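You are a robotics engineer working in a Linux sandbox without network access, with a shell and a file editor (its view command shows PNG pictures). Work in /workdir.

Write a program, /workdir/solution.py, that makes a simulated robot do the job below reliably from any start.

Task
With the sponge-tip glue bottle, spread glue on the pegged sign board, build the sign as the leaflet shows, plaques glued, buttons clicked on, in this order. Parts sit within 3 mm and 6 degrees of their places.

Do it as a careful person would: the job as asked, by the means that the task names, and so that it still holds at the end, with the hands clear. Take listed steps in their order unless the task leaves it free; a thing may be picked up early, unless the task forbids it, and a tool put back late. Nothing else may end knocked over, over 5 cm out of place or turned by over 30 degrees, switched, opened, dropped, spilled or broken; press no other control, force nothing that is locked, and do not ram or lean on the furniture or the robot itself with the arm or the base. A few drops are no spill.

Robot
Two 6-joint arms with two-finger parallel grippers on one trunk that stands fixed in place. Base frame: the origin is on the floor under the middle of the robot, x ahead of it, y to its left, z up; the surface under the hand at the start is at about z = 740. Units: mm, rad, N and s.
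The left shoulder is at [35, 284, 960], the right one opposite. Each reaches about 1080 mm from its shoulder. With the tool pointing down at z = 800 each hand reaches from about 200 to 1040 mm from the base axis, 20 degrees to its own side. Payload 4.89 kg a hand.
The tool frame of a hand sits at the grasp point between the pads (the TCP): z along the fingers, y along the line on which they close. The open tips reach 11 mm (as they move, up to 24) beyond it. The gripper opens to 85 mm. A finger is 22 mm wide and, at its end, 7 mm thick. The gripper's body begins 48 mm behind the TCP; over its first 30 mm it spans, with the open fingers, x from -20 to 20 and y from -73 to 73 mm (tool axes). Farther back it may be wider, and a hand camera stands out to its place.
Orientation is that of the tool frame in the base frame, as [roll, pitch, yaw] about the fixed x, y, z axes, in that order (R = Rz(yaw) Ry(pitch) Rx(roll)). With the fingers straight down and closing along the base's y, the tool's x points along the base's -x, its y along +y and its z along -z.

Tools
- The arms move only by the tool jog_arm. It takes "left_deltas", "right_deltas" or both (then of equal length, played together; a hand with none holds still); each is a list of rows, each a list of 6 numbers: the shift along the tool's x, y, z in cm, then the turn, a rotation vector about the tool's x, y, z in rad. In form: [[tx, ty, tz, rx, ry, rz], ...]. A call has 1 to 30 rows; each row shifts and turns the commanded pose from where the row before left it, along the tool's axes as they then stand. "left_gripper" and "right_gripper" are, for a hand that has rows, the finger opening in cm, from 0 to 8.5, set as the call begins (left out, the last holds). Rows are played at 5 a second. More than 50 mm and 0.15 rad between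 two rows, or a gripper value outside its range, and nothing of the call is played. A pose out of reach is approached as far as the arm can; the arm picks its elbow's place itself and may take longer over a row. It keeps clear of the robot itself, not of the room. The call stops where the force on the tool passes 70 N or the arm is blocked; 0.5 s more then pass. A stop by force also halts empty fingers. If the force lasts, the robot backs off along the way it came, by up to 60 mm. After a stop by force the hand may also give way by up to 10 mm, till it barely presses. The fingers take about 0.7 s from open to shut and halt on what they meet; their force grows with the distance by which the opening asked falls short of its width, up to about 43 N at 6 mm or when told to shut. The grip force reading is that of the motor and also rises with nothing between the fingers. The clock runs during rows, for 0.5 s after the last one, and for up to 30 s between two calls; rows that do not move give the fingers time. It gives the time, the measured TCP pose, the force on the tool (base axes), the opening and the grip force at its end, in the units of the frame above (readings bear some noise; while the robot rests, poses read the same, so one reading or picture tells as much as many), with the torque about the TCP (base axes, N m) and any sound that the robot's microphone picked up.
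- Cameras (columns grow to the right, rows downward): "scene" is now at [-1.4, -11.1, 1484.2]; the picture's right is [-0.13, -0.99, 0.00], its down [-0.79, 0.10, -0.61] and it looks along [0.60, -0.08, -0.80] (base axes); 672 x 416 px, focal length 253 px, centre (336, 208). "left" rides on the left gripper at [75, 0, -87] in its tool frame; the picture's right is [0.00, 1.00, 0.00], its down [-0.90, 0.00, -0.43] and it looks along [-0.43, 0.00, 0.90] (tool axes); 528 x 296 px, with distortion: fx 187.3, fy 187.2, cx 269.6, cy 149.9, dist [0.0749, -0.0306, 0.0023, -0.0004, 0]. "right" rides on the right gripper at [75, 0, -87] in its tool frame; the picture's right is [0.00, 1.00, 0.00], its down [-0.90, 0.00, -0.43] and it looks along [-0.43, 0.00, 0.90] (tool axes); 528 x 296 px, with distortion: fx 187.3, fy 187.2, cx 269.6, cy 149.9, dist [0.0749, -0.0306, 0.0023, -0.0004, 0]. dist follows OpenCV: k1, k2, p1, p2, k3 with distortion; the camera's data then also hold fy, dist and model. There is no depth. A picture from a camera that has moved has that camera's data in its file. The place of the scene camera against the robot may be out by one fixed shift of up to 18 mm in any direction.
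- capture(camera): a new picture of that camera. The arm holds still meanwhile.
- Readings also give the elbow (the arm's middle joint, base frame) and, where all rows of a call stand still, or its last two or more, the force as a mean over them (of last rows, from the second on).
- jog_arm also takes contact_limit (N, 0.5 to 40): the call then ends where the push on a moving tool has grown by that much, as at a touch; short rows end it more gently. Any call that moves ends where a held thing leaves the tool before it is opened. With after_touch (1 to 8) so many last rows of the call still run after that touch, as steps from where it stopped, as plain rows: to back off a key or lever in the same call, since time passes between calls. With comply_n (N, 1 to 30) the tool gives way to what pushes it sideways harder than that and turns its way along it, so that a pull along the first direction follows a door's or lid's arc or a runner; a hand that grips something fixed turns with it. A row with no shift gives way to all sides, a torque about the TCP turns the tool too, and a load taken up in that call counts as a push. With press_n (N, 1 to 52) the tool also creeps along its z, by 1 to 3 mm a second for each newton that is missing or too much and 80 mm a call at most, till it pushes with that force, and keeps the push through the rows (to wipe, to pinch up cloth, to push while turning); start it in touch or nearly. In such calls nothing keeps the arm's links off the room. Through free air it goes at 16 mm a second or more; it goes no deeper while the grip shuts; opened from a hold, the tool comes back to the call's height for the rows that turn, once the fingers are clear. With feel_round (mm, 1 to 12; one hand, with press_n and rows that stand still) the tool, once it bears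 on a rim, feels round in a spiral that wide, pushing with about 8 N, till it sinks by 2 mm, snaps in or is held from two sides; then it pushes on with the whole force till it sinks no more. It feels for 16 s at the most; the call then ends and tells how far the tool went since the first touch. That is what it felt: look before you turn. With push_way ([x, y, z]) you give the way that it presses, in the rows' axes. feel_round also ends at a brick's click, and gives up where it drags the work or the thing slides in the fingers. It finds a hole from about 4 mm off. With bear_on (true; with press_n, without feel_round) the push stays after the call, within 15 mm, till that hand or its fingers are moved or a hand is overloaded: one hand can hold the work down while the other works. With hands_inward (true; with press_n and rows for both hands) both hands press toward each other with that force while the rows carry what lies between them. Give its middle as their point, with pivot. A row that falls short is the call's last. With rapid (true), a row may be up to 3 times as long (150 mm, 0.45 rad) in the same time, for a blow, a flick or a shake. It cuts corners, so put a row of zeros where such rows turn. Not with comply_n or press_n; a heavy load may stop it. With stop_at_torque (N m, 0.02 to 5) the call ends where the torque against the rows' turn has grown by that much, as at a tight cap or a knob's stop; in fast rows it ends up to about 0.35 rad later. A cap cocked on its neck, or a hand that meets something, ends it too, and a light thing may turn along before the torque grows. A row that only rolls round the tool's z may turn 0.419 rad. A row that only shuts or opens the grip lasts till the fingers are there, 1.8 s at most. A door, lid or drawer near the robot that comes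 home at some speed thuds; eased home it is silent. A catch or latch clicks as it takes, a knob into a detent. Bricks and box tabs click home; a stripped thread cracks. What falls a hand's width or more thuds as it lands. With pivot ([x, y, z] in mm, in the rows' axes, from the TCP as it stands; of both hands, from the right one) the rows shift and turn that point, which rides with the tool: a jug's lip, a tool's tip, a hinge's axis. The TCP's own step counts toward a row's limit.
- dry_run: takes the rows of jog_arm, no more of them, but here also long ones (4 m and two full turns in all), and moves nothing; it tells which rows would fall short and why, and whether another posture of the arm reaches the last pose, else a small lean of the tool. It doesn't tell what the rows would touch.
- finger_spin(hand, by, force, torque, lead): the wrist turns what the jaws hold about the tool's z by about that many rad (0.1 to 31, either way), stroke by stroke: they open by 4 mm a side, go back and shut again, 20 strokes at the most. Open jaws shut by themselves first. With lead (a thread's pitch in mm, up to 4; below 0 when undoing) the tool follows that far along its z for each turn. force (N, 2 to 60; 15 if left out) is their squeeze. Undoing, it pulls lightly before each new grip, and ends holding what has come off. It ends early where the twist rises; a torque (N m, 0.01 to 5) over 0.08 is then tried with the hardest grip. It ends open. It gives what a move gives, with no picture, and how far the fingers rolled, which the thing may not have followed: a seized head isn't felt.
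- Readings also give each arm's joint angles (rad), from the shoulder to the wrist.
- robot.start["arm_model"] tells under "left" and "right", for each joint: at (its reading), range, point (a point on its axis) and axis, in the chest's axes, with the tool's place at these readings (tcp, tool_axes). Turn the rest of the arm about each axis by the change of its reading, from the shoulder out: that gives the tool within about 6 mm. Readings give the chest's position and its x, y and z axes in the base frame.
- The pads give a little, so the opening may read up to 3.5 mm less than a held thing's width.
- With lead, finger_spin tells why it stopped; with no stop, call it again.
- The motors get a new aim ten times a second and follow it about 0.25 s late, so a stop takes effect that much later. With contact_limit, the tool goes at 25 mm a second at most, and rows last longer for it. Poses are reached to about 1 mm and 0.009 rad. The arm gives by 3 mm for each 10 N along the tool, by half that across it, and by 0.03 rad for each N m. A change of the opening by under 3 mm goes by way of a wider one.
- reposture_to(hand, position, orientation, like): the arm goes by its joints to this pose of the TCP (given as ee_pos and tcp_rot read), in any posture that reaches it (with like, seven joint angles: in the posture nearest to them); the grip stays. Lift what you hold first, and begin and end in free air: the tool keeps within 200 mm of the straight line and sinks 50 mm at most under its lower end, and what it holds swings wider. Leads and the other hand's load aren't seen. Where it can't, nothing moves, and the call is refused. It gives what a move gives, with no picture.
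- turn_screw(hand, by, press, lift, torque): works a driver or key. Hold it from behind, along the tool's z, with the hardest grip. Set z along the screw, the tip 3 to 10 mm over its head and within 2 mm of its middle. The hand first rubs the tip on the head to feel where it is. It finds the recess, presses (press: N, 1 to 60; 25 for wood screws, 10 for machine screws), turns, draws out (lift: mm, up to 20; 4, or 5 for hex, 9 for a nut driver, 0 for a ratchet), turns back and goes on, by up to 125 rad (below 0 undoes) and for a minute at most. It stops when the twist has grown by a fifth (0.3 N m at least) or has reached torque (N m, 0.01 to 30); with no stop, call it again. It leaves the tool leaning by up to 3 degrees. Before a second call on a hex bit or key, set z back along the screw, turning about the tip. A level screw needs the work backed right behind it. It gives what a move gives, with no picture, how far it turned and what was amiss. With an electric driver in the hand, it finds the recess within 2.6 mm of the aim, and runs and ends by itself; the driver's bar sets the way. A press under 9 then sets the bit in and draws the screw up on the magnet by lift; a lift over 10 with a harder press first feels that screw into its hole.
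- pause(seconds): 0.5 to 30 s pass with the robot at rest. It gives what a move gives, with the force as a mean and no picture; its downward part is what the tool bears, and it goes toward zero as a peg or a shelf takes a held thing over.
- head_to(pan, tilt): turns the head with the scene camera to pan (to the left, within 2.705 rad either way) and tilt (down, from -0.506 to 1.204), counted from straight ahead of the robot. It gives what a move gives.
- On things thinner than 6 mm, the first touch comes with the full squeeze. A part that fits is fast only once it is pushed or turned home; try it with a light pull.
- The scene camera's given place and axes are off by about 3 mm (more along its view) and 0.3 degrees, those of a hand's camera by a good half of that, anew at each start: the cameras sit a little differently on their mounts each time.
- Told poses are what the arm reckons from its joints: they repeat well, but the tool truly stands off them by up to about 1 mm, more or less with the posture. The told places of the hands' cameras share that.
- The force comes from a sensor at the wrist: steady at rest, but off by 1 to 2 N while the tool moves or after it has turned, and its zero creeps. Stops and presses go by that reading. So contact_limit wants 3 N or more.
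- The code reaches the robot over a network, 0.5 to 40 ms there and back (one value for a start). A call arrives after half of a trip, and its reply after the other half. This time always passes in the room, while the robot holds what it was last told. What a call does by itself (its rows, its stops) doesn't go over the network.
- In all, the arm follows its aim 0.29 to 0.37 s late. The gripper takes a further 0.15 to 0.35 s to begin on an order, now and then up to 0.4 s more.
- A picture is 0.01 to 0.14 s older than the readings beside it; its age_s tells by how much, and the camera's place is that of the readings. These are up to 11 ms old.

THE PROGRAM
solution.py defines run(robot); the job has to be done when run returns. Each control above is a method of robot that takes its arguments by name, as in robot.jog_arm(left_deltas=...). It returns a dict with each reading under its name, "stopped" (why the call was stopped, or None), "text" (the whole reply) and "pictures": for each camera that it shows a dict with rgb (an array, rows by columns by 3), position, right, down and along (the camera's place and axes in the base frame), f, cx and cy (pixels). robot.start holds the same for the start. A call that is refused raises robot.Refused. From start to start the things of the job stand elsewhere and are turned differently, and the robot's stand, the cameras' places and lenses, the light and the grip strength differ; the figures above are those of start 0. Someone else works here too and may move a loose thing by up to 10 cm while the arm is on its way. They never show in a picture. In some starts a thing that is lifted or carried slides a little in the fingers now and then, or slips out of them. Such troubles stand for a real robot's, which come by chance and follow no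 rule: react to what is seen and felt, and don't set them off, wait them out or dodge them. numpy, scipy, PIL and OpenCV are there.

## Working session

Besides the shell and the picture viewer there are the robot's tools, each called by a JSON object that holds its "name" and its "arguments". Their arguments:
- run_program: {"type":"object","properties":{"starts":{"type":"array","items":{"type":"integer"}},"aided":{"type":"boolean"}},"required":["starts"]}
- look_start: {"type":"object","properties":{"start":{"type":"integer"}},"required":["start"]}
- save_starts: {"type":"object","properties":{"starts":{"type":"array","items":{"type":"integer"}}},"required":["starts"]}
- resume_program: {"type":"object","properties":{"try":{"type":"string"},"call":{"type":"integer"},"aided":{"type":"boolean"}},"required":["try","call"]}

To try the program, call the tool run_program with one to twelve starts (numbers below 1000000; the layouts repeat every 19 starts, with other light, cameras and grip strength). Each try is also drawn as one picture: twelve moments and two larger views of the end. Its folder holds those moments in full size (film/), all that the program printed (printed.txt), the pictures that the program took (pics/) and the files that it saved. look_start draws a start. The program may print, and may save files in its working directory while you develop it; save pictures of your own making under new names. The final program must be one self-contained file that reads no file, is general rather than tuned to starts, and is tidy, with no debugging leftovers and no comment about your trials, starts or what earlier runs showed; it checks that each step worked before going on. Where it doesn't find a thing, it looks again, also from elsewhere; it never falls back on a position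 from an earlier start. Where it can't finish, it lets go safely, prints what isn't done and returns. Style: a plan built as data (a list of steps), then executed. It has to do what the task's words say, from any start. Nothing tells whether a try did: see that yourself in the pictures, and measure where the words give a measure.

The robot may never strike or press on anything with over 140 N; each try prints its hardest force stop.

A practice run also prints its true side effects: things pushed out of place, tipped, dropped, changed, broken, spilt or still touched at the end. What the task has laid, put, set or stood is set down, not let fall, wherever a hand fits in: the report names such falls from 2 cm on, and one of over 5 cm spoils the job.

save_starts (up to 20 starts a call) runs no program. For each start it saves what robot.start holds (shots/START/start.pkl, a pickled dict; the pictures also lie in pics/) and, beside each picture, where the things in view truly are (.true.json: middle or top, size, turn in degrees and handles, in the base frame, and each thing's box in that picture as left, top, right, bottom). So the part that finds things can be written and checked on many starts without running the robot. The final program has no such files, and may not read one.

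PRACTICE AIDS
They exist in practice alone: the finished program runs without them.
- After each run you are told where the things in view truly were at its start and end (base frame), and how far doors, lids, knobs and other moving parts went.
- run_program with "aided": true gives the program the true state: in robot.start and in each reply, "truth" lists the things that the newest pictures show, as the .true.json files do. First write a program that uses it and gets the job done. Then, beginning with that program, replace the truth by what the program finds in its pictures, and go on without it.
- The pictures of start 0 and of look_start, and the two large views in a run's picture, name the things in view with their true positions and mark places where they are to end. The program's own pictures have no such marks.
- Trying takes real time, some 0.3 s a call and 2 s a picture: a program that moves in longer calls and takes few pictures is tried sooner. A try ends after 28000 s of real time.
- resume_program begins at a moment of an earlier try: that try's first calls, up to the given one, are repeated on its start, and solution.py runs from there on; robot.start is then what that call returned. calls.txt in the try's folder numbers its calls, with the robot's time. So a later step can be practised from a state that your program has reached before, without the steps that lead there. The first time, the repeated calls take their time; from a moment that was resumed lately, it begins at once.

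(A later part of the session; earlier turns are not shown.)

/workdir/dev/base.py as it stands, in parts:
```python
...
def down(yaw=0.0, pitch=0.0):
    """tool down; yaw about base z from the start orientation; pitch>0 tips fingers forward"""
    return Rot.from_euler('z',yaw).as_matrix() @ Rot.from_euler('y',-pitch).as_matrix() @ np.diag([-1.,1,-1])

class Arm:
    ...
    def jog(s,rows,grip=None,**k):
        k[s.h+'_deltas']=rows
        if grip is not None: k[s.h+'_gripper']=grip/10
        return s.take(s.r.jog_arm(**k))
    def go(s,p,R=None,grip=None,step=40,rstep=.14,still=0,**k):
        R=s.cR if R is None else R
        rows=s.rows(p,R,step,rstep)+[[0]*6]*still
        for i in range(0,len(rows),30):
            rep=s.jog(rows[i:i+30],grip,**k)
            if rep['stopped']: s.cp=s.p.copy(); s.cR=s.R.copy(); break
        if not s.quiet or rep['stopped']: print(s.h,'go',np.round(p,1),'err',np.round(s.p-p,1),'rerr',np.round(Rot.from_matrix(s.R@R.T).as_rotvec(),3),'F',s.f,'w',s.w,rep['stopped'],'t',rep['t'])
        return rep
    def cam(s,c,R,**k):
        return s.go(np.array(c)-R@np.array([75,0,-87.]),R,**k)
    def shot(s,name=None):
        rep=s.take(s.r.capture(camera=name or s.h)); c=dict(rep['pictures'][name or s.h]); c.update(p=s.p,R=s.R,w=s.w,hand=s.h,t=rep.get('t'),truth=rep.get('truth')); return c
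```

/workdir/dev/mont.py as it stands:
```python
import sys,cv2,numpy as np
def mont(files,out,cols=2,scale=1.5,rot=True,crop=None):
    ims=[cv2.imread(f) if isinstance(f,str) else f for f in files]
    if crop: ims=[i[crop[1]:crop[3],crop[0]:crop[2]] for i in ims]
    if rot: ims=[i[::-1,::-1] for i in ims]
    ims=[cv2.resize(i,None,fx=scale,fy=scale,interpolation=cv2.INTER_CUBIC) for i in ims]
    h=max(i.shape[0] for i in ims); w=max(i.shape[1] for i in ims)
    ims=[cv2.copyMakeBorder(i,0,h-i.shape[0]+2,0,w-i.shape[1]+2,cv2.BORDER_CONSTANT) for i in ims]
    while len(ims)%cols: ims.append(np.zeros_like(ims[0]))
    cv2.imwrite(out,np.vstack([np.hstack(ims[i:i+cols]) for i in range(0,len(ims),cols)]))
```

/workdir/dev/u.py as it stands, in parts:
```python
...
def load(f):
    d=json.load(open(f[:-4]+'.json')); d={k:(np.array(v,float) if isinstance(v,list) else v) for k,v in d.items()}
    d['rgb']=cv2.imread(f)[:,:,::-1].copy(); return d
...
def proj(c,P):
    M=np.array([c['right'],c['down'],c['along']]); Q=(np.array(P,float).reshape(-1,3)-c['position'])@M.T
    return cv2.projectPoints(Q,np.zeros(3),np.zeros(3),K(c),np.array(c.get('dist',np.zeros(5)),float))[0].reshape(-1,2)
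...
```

View /workdir/v/a.png

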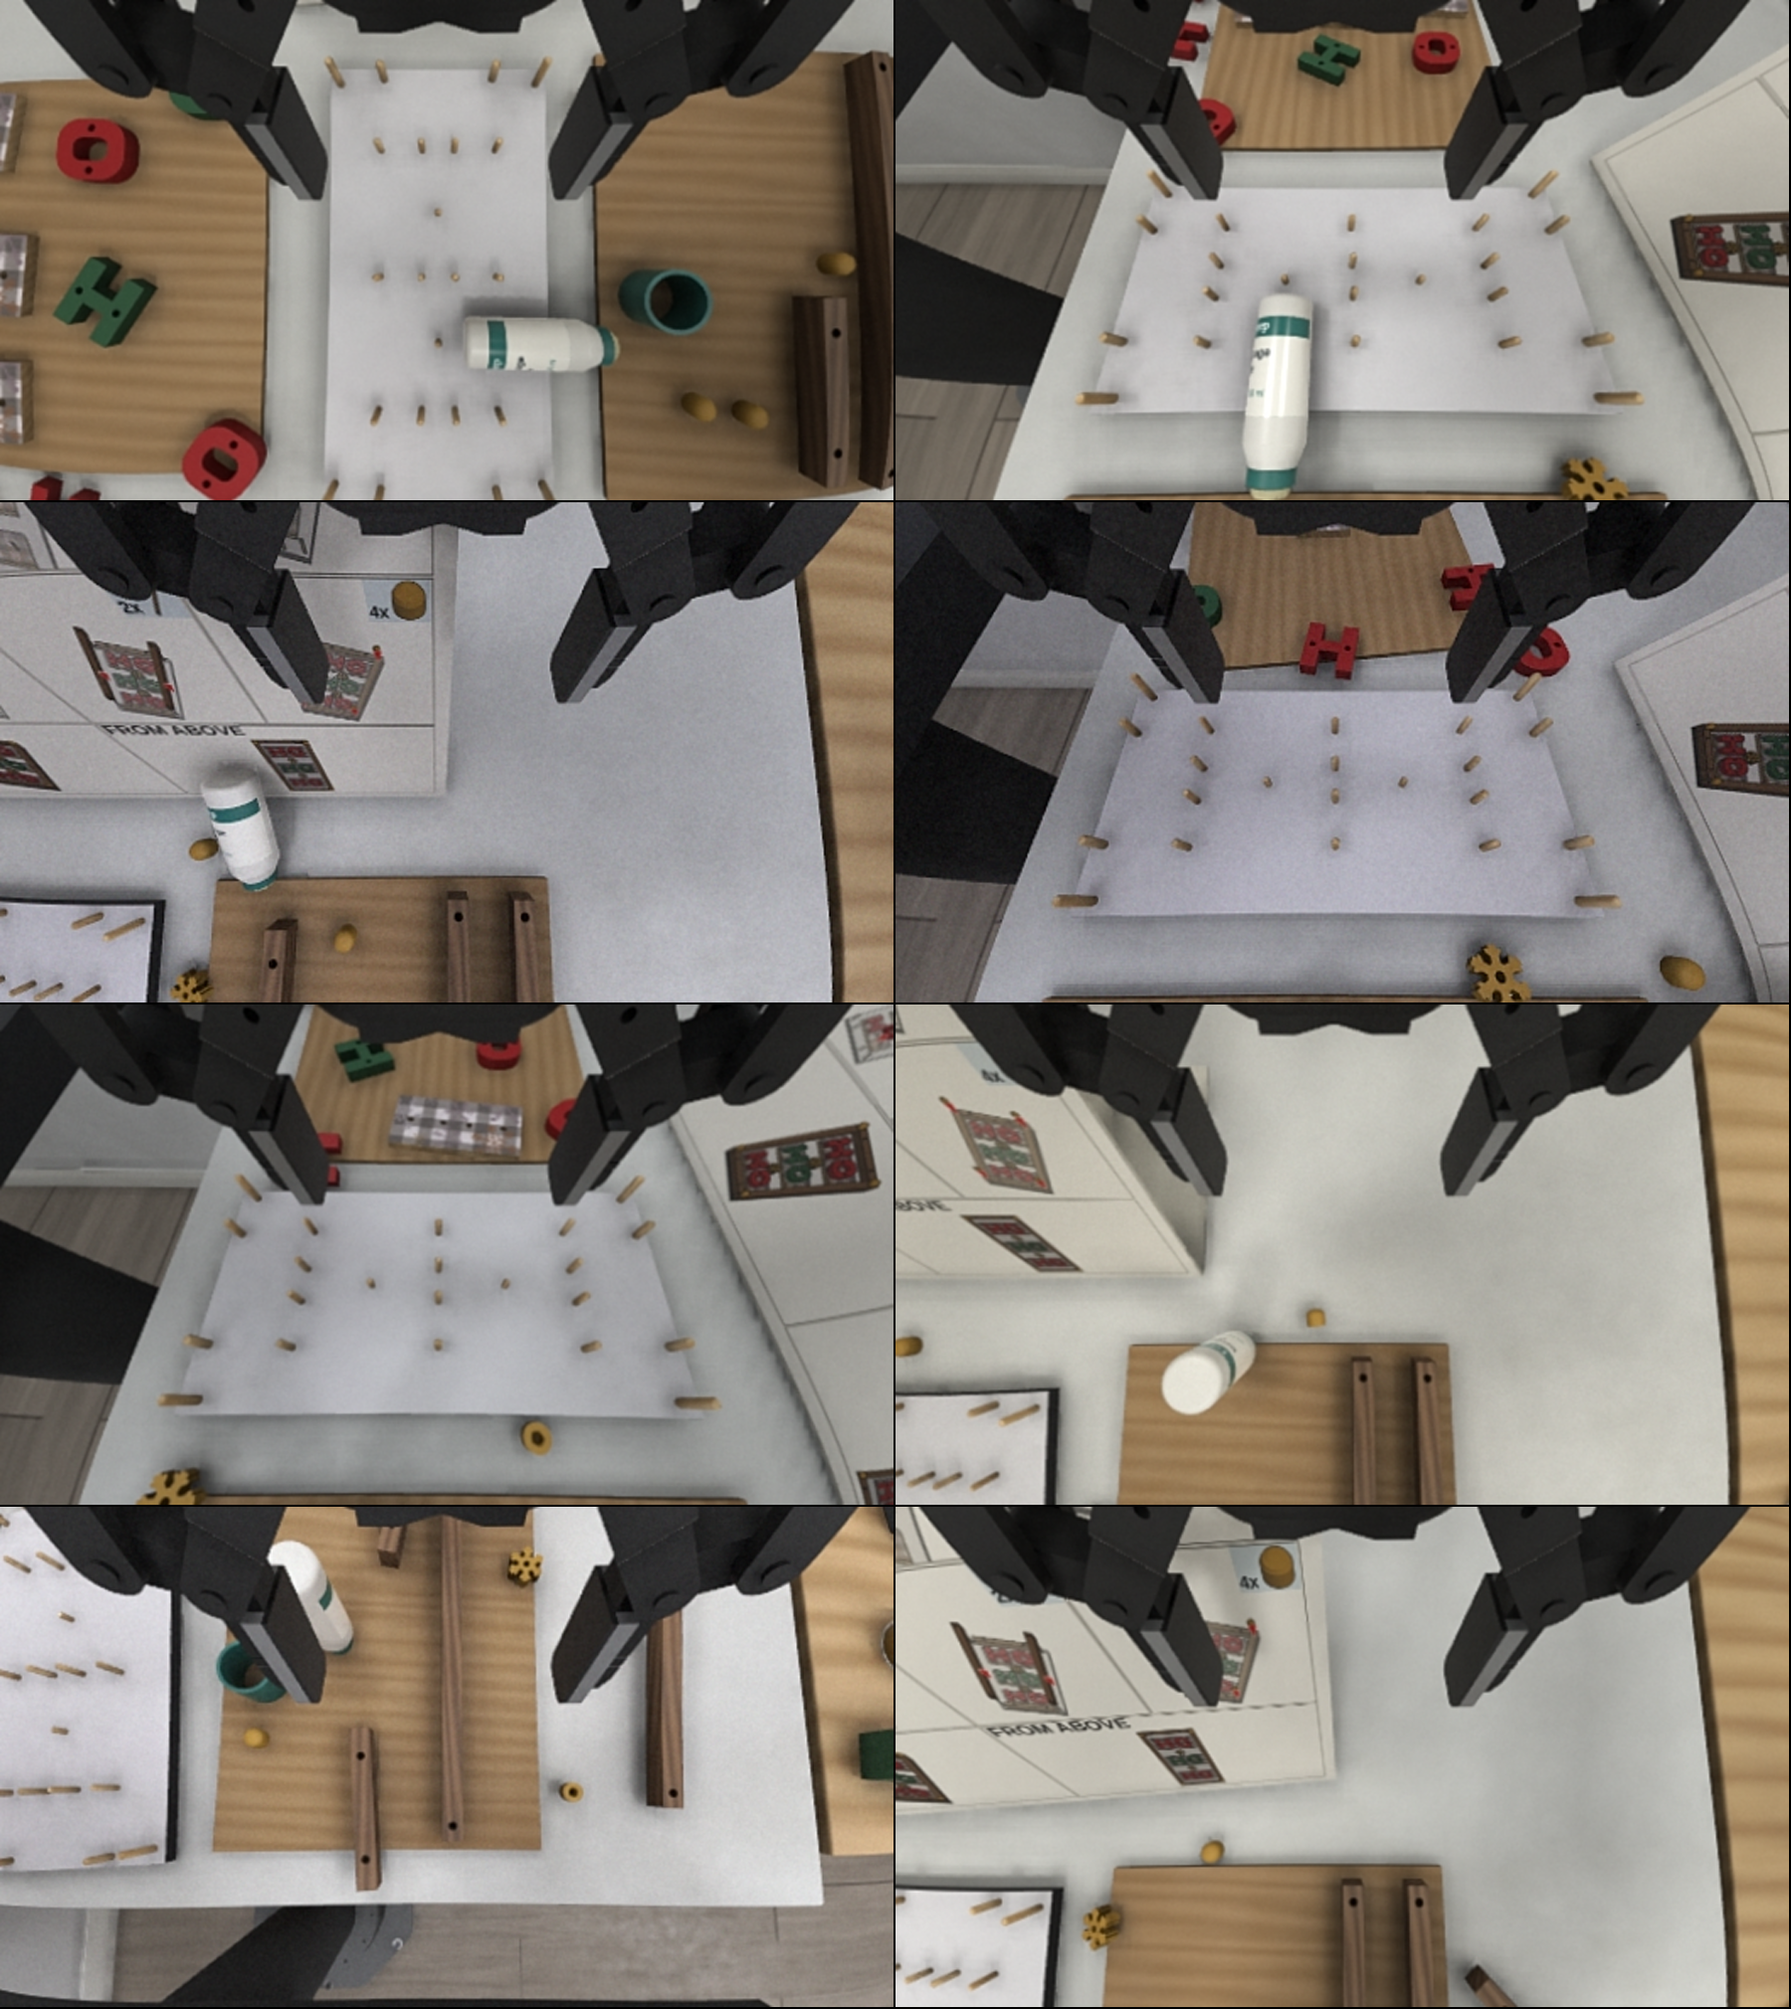

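```bash
cd /workdir && python3 -c "
import sys,glob;sys.path.insert(0,'dev')
from mont import *;from u import *
V=lambda s:pickle.load(open(f'runs/005_start{s}/views.pkl','rb'))
c=V(13)[1]
f=lambda x,y:[527-x/1.7,295-(y-1515)/1.7]
print(hit(c,[f(574,1802),f(257,1747)],750), hit(c,[f(250,1675)],770))
for s in (0,5,6,8,13,17):
  print(s,[round(float(np.percentile(np.abs(cv2.Sobel(V(s)[i]['rgb'][:,:,1].astype(float),-1,1,0,ksize=1)),99.8))) for i in (4,5)])
"
cat dev/base.py > solution.py && cat >> solution.py <<'EOF'
def run(robot):
    L=Arm(robot,'left'); R=Arm(robot,'right'); L.quiet=R.quiet=True
    out={}; k=dict(step=60,rstep=.3,rapid=True,still=2)
    def around(A,name,p,yaws,z):
        A.go([A.cp[0],A.cp[1],max(A.cp[2],890)],**k); A.go([p[0],p[1],890],down(yaws[0]),**k); out[name]=[]
        for y in yaws:
            Rm=down(y,-.35); c=np.array([p[0],p[1],z])+Rm@[18,0,0]*[1,1,0]
            A.go(c,Rm,**k); out[name].append(A.shot())
    h=np.pi/2
    around(L,'plaque',(353,345),(-h,0,h),782)
    around(L,'O',(376,233),(h,0,-h),776)
    around(L,'H',(264,386),(-h,0,h),776)
    around(L,'boardL',(513,12),(-h,0,h),803)
    around(L,'boardL2',(337,3),(h,0,-h),803)
    L.go([400,100,900],**k); L.go([450,350,950],**k)
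    around(R,'flake',(525,-370),(-h,0,h),786)
    around(R,'ubutton',(326,-389),(-h,0,h),786)
    around(R,'short',(318,-235),(-h,0,h),796)
    R.go([318,-235,900],**k); R.go([450,-70,900],down(h),**k)
    L.cam([450,130,900],down(-h,np.radians(64)),**k); out['grip']=[]
    for w in (85,50,16):
        R.jog([[0]*6],grip=w); c=L.shot(); c['other']=(R.p,R.R,R.w); out['grip'].append(c); out['grip'].append(R.shot())
    L.cam([450,200,930],down(-h,np.radians(64)),**k); R.go([450,-70,900],down(0),**k); c=L.shot(); c['other']=(R.p,R.R,R.w); out['grip'].append(c)
    pickle.dump(out,open('views.pkl','wb'))
    L.go([450,400,950],**k)
    print(robot.dry_run(right_deltas=[[0,0,0,0,0,0]])['text']); print(robot.dry_run(right_deltas=[[-90,0,0,0,0,0]]))
    rng=np.random.default_rng(0)
    def e(): return np.round(np.r_[R.p-R.cp,1000*Rot.from_matrix(R.R@R.cR.T).as_rotvec()],1).tolist()
    for ax in (0,1):
        s=[]
        for d in [.3]*6+[-.3]*6:
            R.go(R.cp+np.eye(3)[ax]*d); s.append(np.round(R.p-R.cp,1).tolist())
        print(ax,s)
    s=[]
    for d in [1,2,3,4,5,6,7,8,7,6,5,4,3,2]:
        R.go(R.cp,down(d*.001)); s.append(e()[5])
    print(s)
    for i in range(3):
        R.go([450+rng.normal()*20,-70,900],down(rng.normal()*.3),still=2); s=[e()]
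        for d in (10,3,3,3): R.go(R.cp-[0,0,d],step=5); s.append(e())
        print(s)
EOF
```

```text
[[ 327.77149484 -405.88477964  750.        ]
 [ 373.56176166 -141.04110178  750.        ]] [[ 427.93011868 -144.2097183   770.        ]]
0 [84, 133]
5 [87, 119]
6 [91, 137]
8 [81, 118]
13 [98, 144]
17 [59, 98]
```

```bash
cd /workdir && sed -i 's/(326,-389)/(328,-406)/' solution.py
```

```text
(no output)
```

{"name": "run_program", "arguments": {"starts": [13], "aided": true}}

```text
start 13: the program ran to its end; ended at 133 s after 137 calls; force stops 1, the hardest at 70 N; side effects: pressed on wallx+ with the arm or base; picture: runs/006_start13/film.png
truly, at the start (base frame, mm): sponge-tip glue bottle middle [459.0, -208.0, 795.0], turned 104.0 degrees; pegged sign board middle [425.0, 8.0, 761.0], turned -87.0 degrees; gingham plaque middle [548.0, 406.0, 750.0], turned -102.0 degrees; drilled red h letter middle [281.0, 207.0, 750.0], turned 160.0 degrees; drilled red o letter middle [567.0, 296.0, 752.0], turned -84.0 degrees; gingham plaque middle [452.0, 380.0, 750.0], turned -101.0 degrees; drilled green h letter middle [264.0, 386.0, 746.0], turned -165.0 degrees; drilled green o letter middle [376.0, 233.0, 752.0], turned -4.0 degrees; gingham plaque middle [353.0, 345.0, 750.0], turned -90.0 degrees; drilled red h letter middle [606.0, 183.0, 750.0], turned -102.0 degrees; drilled red o letter middle [499.0, 161.0, 752.0], turned 21.0 degrees; long frame rail middle [446.0, -305.0, 756.0], turned -90.0 degrees; short frame rail middle [318.0, -235.0, 756.0], turned -176.0 degrees; gold snowflake middle [525.0, -370.0, 751.0], turned -126.0 degrees; long frame rail middle [472.0, -487.0, 750.0], turned 87.0 degrees; short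 frame rail middle [591.0, -263.0, 756.0], turned 169.0 degrees
truly, at the end (base frame, mm): sponge-tip glue bottle middle [459.0, -208.0, 795.0], turned 104.0 degrees; pegged sign board middle [425.0, 8.0, 761.0], turned -87.0 degrees; gingham plaque middle [548.0, 406.0, 750.0], turned -102.0 degrees; drilled red h letter middle [281.0, 207.0, 750.0], turned 160.0 degrees; drilled red o letter middle [567.0, 296.0, 752.0], turned -84.0 degrees; gingham plaque middle [452.0, 380.0, 750.0], turned -101.0 degrees; drilled green h letter middle [264.0, 386.0, 746.0], turned -165.0 degrees; drilled green o letter middle [376.0, 233.0, 752.0], turned -4.0 degrees; gingham plaque middle [353.0, 345.0, 750.0], turned -90.0 degrees; drilled red h letter middle [606.0, 183.0, 750.0], turned -102.0 degrees; drilled red o letter middle [499.0, 161.0, 752.0], turned 21.0 degrees; long frame rail middle [446.0, -305.0, 756.0], turned -90.0 degrees; short frame rail middle [318.0, -235.0, 756.0], turned -176.0 degrees; gold snowflake middle [525.0, -370.0, 751.0], turned -126.0 degrees; long frame rail middle [472.0, -487.0, 750.0], turned 87.0 degrees; short frame rail middle [591.0, -263.0, 756.0], turned 169.0 degrees
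', 'centre': [264.0, 386.0, 746.0], 'size': [44.0, 48.0, 12.0], 'yaw': -165.0, 'tilt': 0, 'foot_top_z': [740.0, 752.0]}, {'name': 'drilled green o letter', 'centre': [376.0, 233.0, 752.0], 'size': [44.0, 48.0, 12.0], 'yaw': -4.0, 'tilt': 0, 'foot_top_z': [746.0, 758.0]}, {'name': 'gingham plaque', 'centre': [353.0, 345.0, 750.0], 'size': [116.0, 58.0, 8.0], 'yaw': -90.0, 'tilt': 0, 'foot_top_z': [746.0, 754.0]}, {'name': 'drilled red h letter', 'centre': [606.0, 183.0, 750.0], 'size': [44.0, 48.0, 12.0], 'yaw': -102.0, 'tilt': 8, 'foot_top_z': [740.0, 759.0]}, {'name': 'drilled red o letter', 'centre': [499.0, 161.0, 752.0], 'size': [44.0, 48.0, 12.0], 'yaw': 21.0, 'tilt': 0, 'foot_top_z': [746.0, 758.0]}, {'name': 'long frame rail', 'centre': [446.0, -305.0, 756.0], 'size': [16.0, 310.0, 20.0], 'yaw': -90.0, 'tilt': 0, 'foot_top_z': [746.0, 766.0]}, {'name': 'short frame rail', 'centre': [318.0, -235.0, 756.0], 'size': [126.0, 16.0, 20.0], 'yaw': -176.0, 'tilt': 0, 'foot_top_z': [746.0, 766.0]}, {'name': 'gold snowflake', 'centre': [525.0, -370.0, 751.0], 'size': [29.0, 28.0, 10.0], 'yaw': -126.0, 'tilt': 0, 'foot_top_z': [746.0, 756.0]}, {'name': 'long frame rail', 'centre': [472.0, -487.0, 750.0], 'size': [16.0, 310.0, 20.0], 'yaw': 87.0, 'tilt': 0, 'foot_top_z': [740.0, 760.0]}, {'name': 'short frame rail', 'centre': [591.0, -263.0, 756.0], 'size': [126.0, 16.0, 20.0], 'yaw': 169.0, 'tilt': 0, 'foot_top_z': [746.0, 766.0]}], 'pictures': {}}
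0 [[-0.9, 1.6, 2.0], [-0.2, 1.6, 1.9], [-0.5, 1.6, 1.9], [-0.8, 1.6, 1.9], [-0.0, 1.4, 2.1], [-0.3, 1.4, 2.1], [-0.0, 1.4, 2.1], [-0.7, 1.5, 2.1], [-0.4, 1.5, 2.1], [-0.1, 1.5, 2.1], [0.2, 1.5, 2.1], [-0.7, 1.6, 2.1]]
1 [[-0.7, 1.3, 2.0], [-0.7, 1.0, 2.0], [-0.5, 1.7, 2.2], [-0.5, 1.4, 2.2], [-0.5, 1.2, 2.2], [-0.6, 1.7, 2.2], [-0.5, 1.2, 2.0], [-0.5, 1.5, 2.0], [-0.5, 1.8, 2.0], [-0.5, 2.1, 2.0], [-0.7, 1.4, 2.1], [-0.7, 1.7, 2.1]]
[-1.6, -2.6, -3.6, -4.6, 3.6, 2.6, 1.6, 0.6, 1.6, 2.6, 3.6, 4.6, 5.6, -1.4]
[[-1.0, 1.7, 2.3, 1.5, -3.1, 3.0], [-0.6, 1.6, 2.4, 1.5, -3.1, 3.0], [-0.7, 1.9, 2.2, 1.5, -3.1, 3.0], [-0.6, 1.7, 2.3, 1.5, -3.1, 3.0], [-0.5, 1.8, 2.0, 1.5, -3.1, 3.0]]
[[-0.7, 1.2, 2.2, 1.7, -2.9, -1.9], [-0.8, 1.3, 2.5, 1.7, -2.9, -1.9], [-0.8, 1.3, 2.5, 1.7, -2.9, -1.9], [-0.8, 1.3, 2.5, 1.7, -2.9, -1.9], [-0.7, 1.4, 2.4, 1.7, -2.9, -1.9]]
[[-0.5, 1.6, 1.9, 2.0, -3.8, 3.1], [-0.5, 1.6, 2.4, 2.0, -3.8, 3.1], [-0.3, 1.5, 2.4, 2.0, -3.8, 3.1], [-0.8, 1.4, 2.3, 2.0, -3.8, 3.1], [-0.5, 1.6, 2.3, 2.0, -3.8, 3.1]]
```

```bash
cd /workdir; head -8 runs/006_start13/printed.txt | cut -c1-600; python3 -c "
import sys,glob;sys.path.insert(0,'dev')
from mont import *;from u import *
V=pickle.load(open(f'runs/006_start13/views.pkl','rb'))
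g=lambda s,i:V[s][i]['rgb'][:,:,::-1]
mont([g('plaque',0),g('O',1),g('H',1),g('boardL',1),g('flake',1),g('ubutton',1),g('short',0)]+[g('grip',i) for i in (0,2,4,6,5)],'v/a.png',3,1.25)
"
```

```text
left go [337   3 890] err [-157.2  511.2  141.3] rerr [-0.345 -0.183 -1.18 ] F [ 1.3  0.8 -1. ] w 85.2 stopped in row 5 (left hand): the arm was blocked; the commanded pose is now the measured one t 33.5
left go [400 100 900] err [-255.4  470.4  156.2] rerr [-0.382 -0.103  1.26 ] F [-0.5 -0.5  0.5] w 85.2 stopped in row 4 (left hand): the force on the tool passed its limit at 70 N (the readings are from after the stop); the commanded pose is now the measured one t 37.9
left go [450 400 950] err [  -9.2 -112.5    2.2] rerr [-0.011  0.003 -0.019] F [-3.1 -0.5  4.4] w 85.2 stopped in row 6 (left hand): the arm was blocked (forearm on something outside); the commanded pose is now the measured one t 87.2
every row is in reach
{'stopped': None, 'text': 'right hand would fall short: row 1 (row 1: joint 3 at its end (1 is at the shoulder); short by 452.0 mm and 0.0 rad; no clear posture reaches the last pose from here)', 'right hand would fall short': 'row 1 (row 1: joint 3 at its end (1 is at the shoulder); short by 452.0 mm and 0.0 rad; no clear posture reaches the last pose from here)', 'truth': [{'name': 'sponge-tip glue bottle', 'centre': [459.0, -208.0, 795.0], 'size': [33.0, 33.0, 98.0], 'yaw': 104.0, 'tilt': 0, 'foot_top_z': [746.0, 844.0]}, {'name': 'pegged sign board', 'centre': [425.0, 8.0, 761.0], 'size': 
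0 [[-0.9, 1.6, 2.0], [-0.2, 1.6, 1.9], [-0.5, 1.6, 1.9], [-0.8, 1.6, 1.9], [-0.0, 1.4, 2.1], [-0.3, 1.4, 2.1], [-0.0, 1.4, 2.1], [-0.7, 1.5, 2.1], [-0.4, 1.5, 2.1], [-0.1, 1.5, 2.1], [0.2, 1.5, 2.1], [-0.7, 1.6, 2.1]]
1 [[-0.7, 1.3, 2.0], [-0.7, 1.0, 2.0], [-0.5, 1.7, 2.2], [-0.5, 1.4, 2.2], [-0.5, 1.2, 2.2], [-0.6, 1.7, 2.2], [-0.5, 1.2, 2.0], [-0.5, 1.5, 2.0], [-0.5, 1.8, 2.0], [-0.5, 2.1, 2.0], [-0.7, 1.4, 2.1], [-0.7, 1.7, 2.1]]
[-1.6, -2.6, -3.6, -4.6, 3.6, 2.6, 1.6, 0.6, 1.6, 2.6, 3.6, 4.6, 5.6, -1.4]
```

View /workdir/v/a.png

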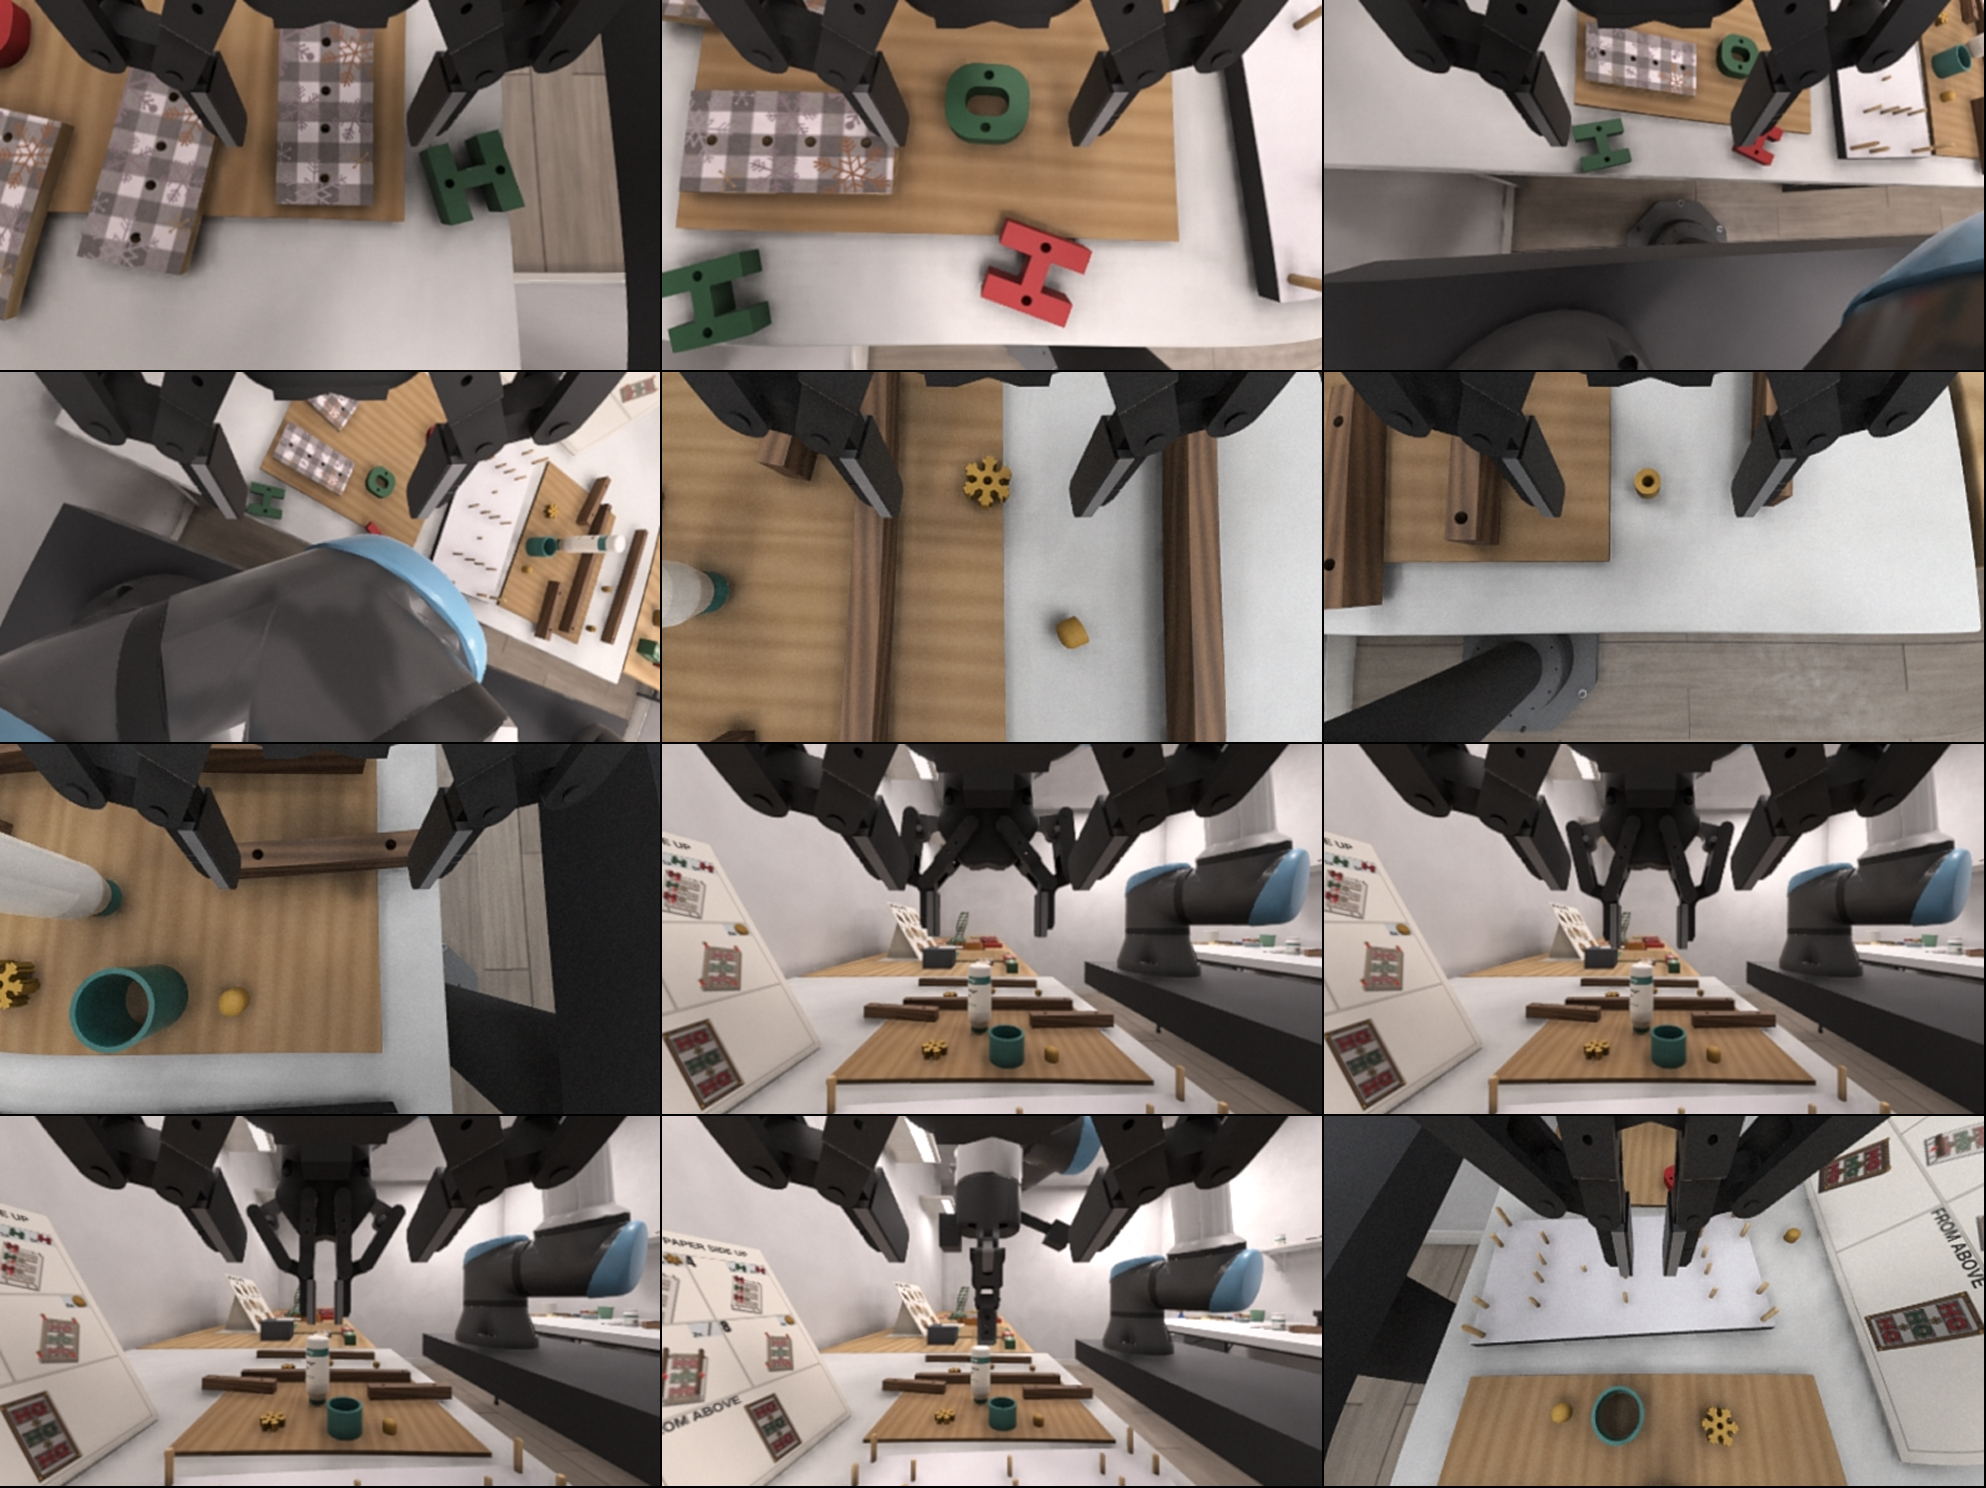

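```bash
cd /workdir
python3 -c "
import sys,glob;sys.path.insert(0,'dev')
from mont import *;from u import *
V=pickle.load(open(f'runs/006_start13/views.pkl','rb'))
def crop(c,p,yaw,hx,hy,res,ax=None):
    U,W=np.meshgrid(np.arange(-hx,hx,res),np.arange(hy,-hy,-res)); a=np.radians(yaw)
    ex,ey=(np.array([np.cos(a),np.sin(a),0]),np.array([-np.sin(a),np.cos(a),0])) if ax is None else ax
    P=np.array(p)+U[...,None]*ex+W[...,None]*ey
    im=cv2.remap(c['rgb'][:,:,::-1],proj(c,P).reshape(*U.shape,2).astype(np.float32),None,cv2.INTER_CUBIC)
    im=(255*(im/255)**.7).astype(np.uint8)
    for x in range(-200,201,10):
        for y in range(-200,201,10): cv2.circle(im,(int((x+hx)/res),int((hy-y)/res)),2 if x==y==0 else 1,(255,255,0),-1)
    return im
L=lambda n:load('runs/003_start14/pics/'+n+'.png')
B=pickle.load(open(f'runs/005_start0/views.pkl','rb'))[11]
g=V['grip'];G=lambda c,i:crop(c,c['other'][0]+[0,0,50],0,100,100,.4,(c['other'][1][:,i],np.array([0,0,1.])))
mont([crop(L('056_left'),(447,172,758),-84,31,31,.125),crop(L('061_left'),(529,327,758),169,31,31,.125),crop(V['flake'][1],(525,-370,756),-126,20,20,.08),crop(L('041_right'),(520,-206,756),147,20,20,.08),
crop(L('058_left'),(474,422,754),159,62.5,62.5,.25),crop(B,(547,-107,770),90,62.5,62.5,.25),G(g[2],1),G(g[6],0)],'v/a.png',4,1,False)
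"
```

```text
(no output)
```

View /workdir/v/a.png

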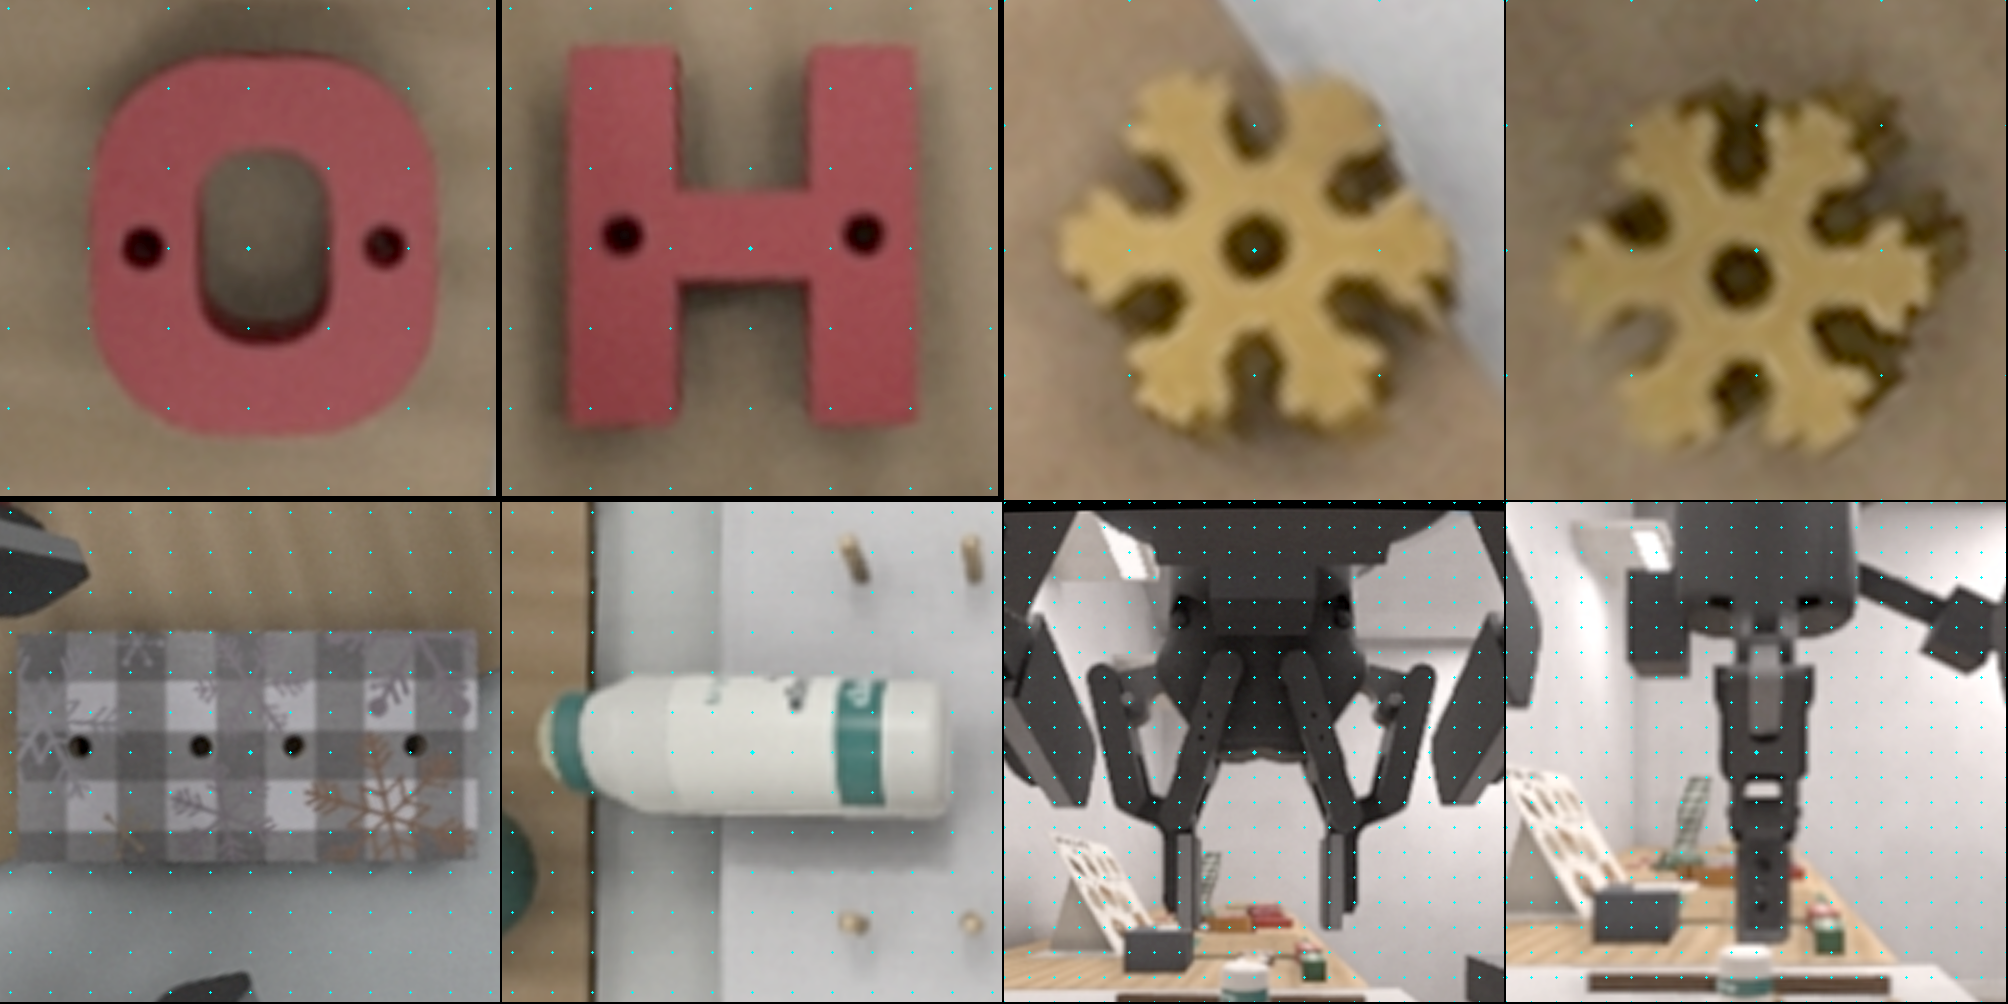

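```bash
cd /workdir && python3 -c "
import sys,glob;sys.path.insert(0,'dev')
from u import *
for s in (0,6,13,17):
  V=pickle.load(open(f'runs/005_start{s}/views.pkl','rb'))
  for h in ('left','right'):
    o=[]
    for c in V:
      if c['hand']!=h: continue
      im=cv2.GaussianBlur(c['rgb'].astype(np.float32),(0,0),1.5).reshape(-1,3); mx=im.max(1); sat=1-im.min(1)/(mx+1)
      g=im[(sat<.17)&(mx>95)]; m=np.median(g,0); o.append('%d %.2f %.2f (%d)'%(m[1],m[0]/m[1],m[2]/m[1],c['rgb'][285:,240:300,1].mean()))
    print(s,h,' | '.join(o))
c=load('runs/003_start14/pics/051_right.png')
cv2.imwrite('v/a.png',cv2.resize(c['rgb'][::-1,::-1,::-1][0:280,0:300],None,fx=3.5,fy=3.5,interpolation=cv2.INTER_CUBIC))
"
```

```text
0 left 149 1.01 0.96 (78) | 157 1.02 0.96 (102) | 155 1.01 0.96 (97) | 171 1.01 0.97 (33) | 164 1.02 0.98 (96) | 173 1.01 0.97 (100) | 164 1.01 0.96 (66)
0 right 185 1.00 0.97 (32) | 168 1.00 0.97 (29) | 183 1.00 0.96 (32) | 174 1.01 0.97 (31) | 173 1.01 0.98 (25) | 174 1.01 0.98 (22) | 172 1.01 0.97 (27)
6 left 169 1.05 0.99 (37) | 167 1.04 0.99 (33) | 168 1.04 0.99 (35) | 179 1.05 0.99 (32) | 175 1.04 1.01 (32) | 185 1.05 1.01 (28) | 177 1.04 0.99 (42)
6 right 155 1.00 1.05 (26) | 161 1.00 1.03 (28) | 160 1.00 1.02 (32) | 149 1.01 1.04 (30) | 152 1.01 1.06 (25) | 153 1.01 1.05 (19) | 157 1.01 1.04 (25)
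13 left 167 1.06 0.98 (33) | 164 1.06 0.98 (30) | 159 1.06 0.97 (33) | 170 1.06 0.98 (31) | 179 1.06 0.99 (33) | 179 1.06 0.99 (26) | 180 1.06 0.97 (40)
13 right 182 1.01 1.01 (50) | 206 1.01 1.00 (81) | 199 1.00 1.00 (80) | 173 1.01 1.00 (48) | 192 1.01 1.02 (73) | 190 1.02 1.02 (75) | 199 1.01 1.00 (38)
17 left 136 1.05 0.97 (22) | 142 1.05 0.97 (24) | 136 1.05 0.97 (25) | 152 1.05 0.98 (25) | 149 1.05 0.98 (23) | 161 1.05 0.99 (21) | 148 1.05 0.98 (27)
17 right 165 1.05 0.99 (26) | 182 1.05 0.98 (31) | 161 1.05 0.98 (30) | 165 1.05 0.98 (33) | 183 1.05 1.00 (31) | 166 1.05 1.00 (22) | 169 1.05 0.98 (29)
```

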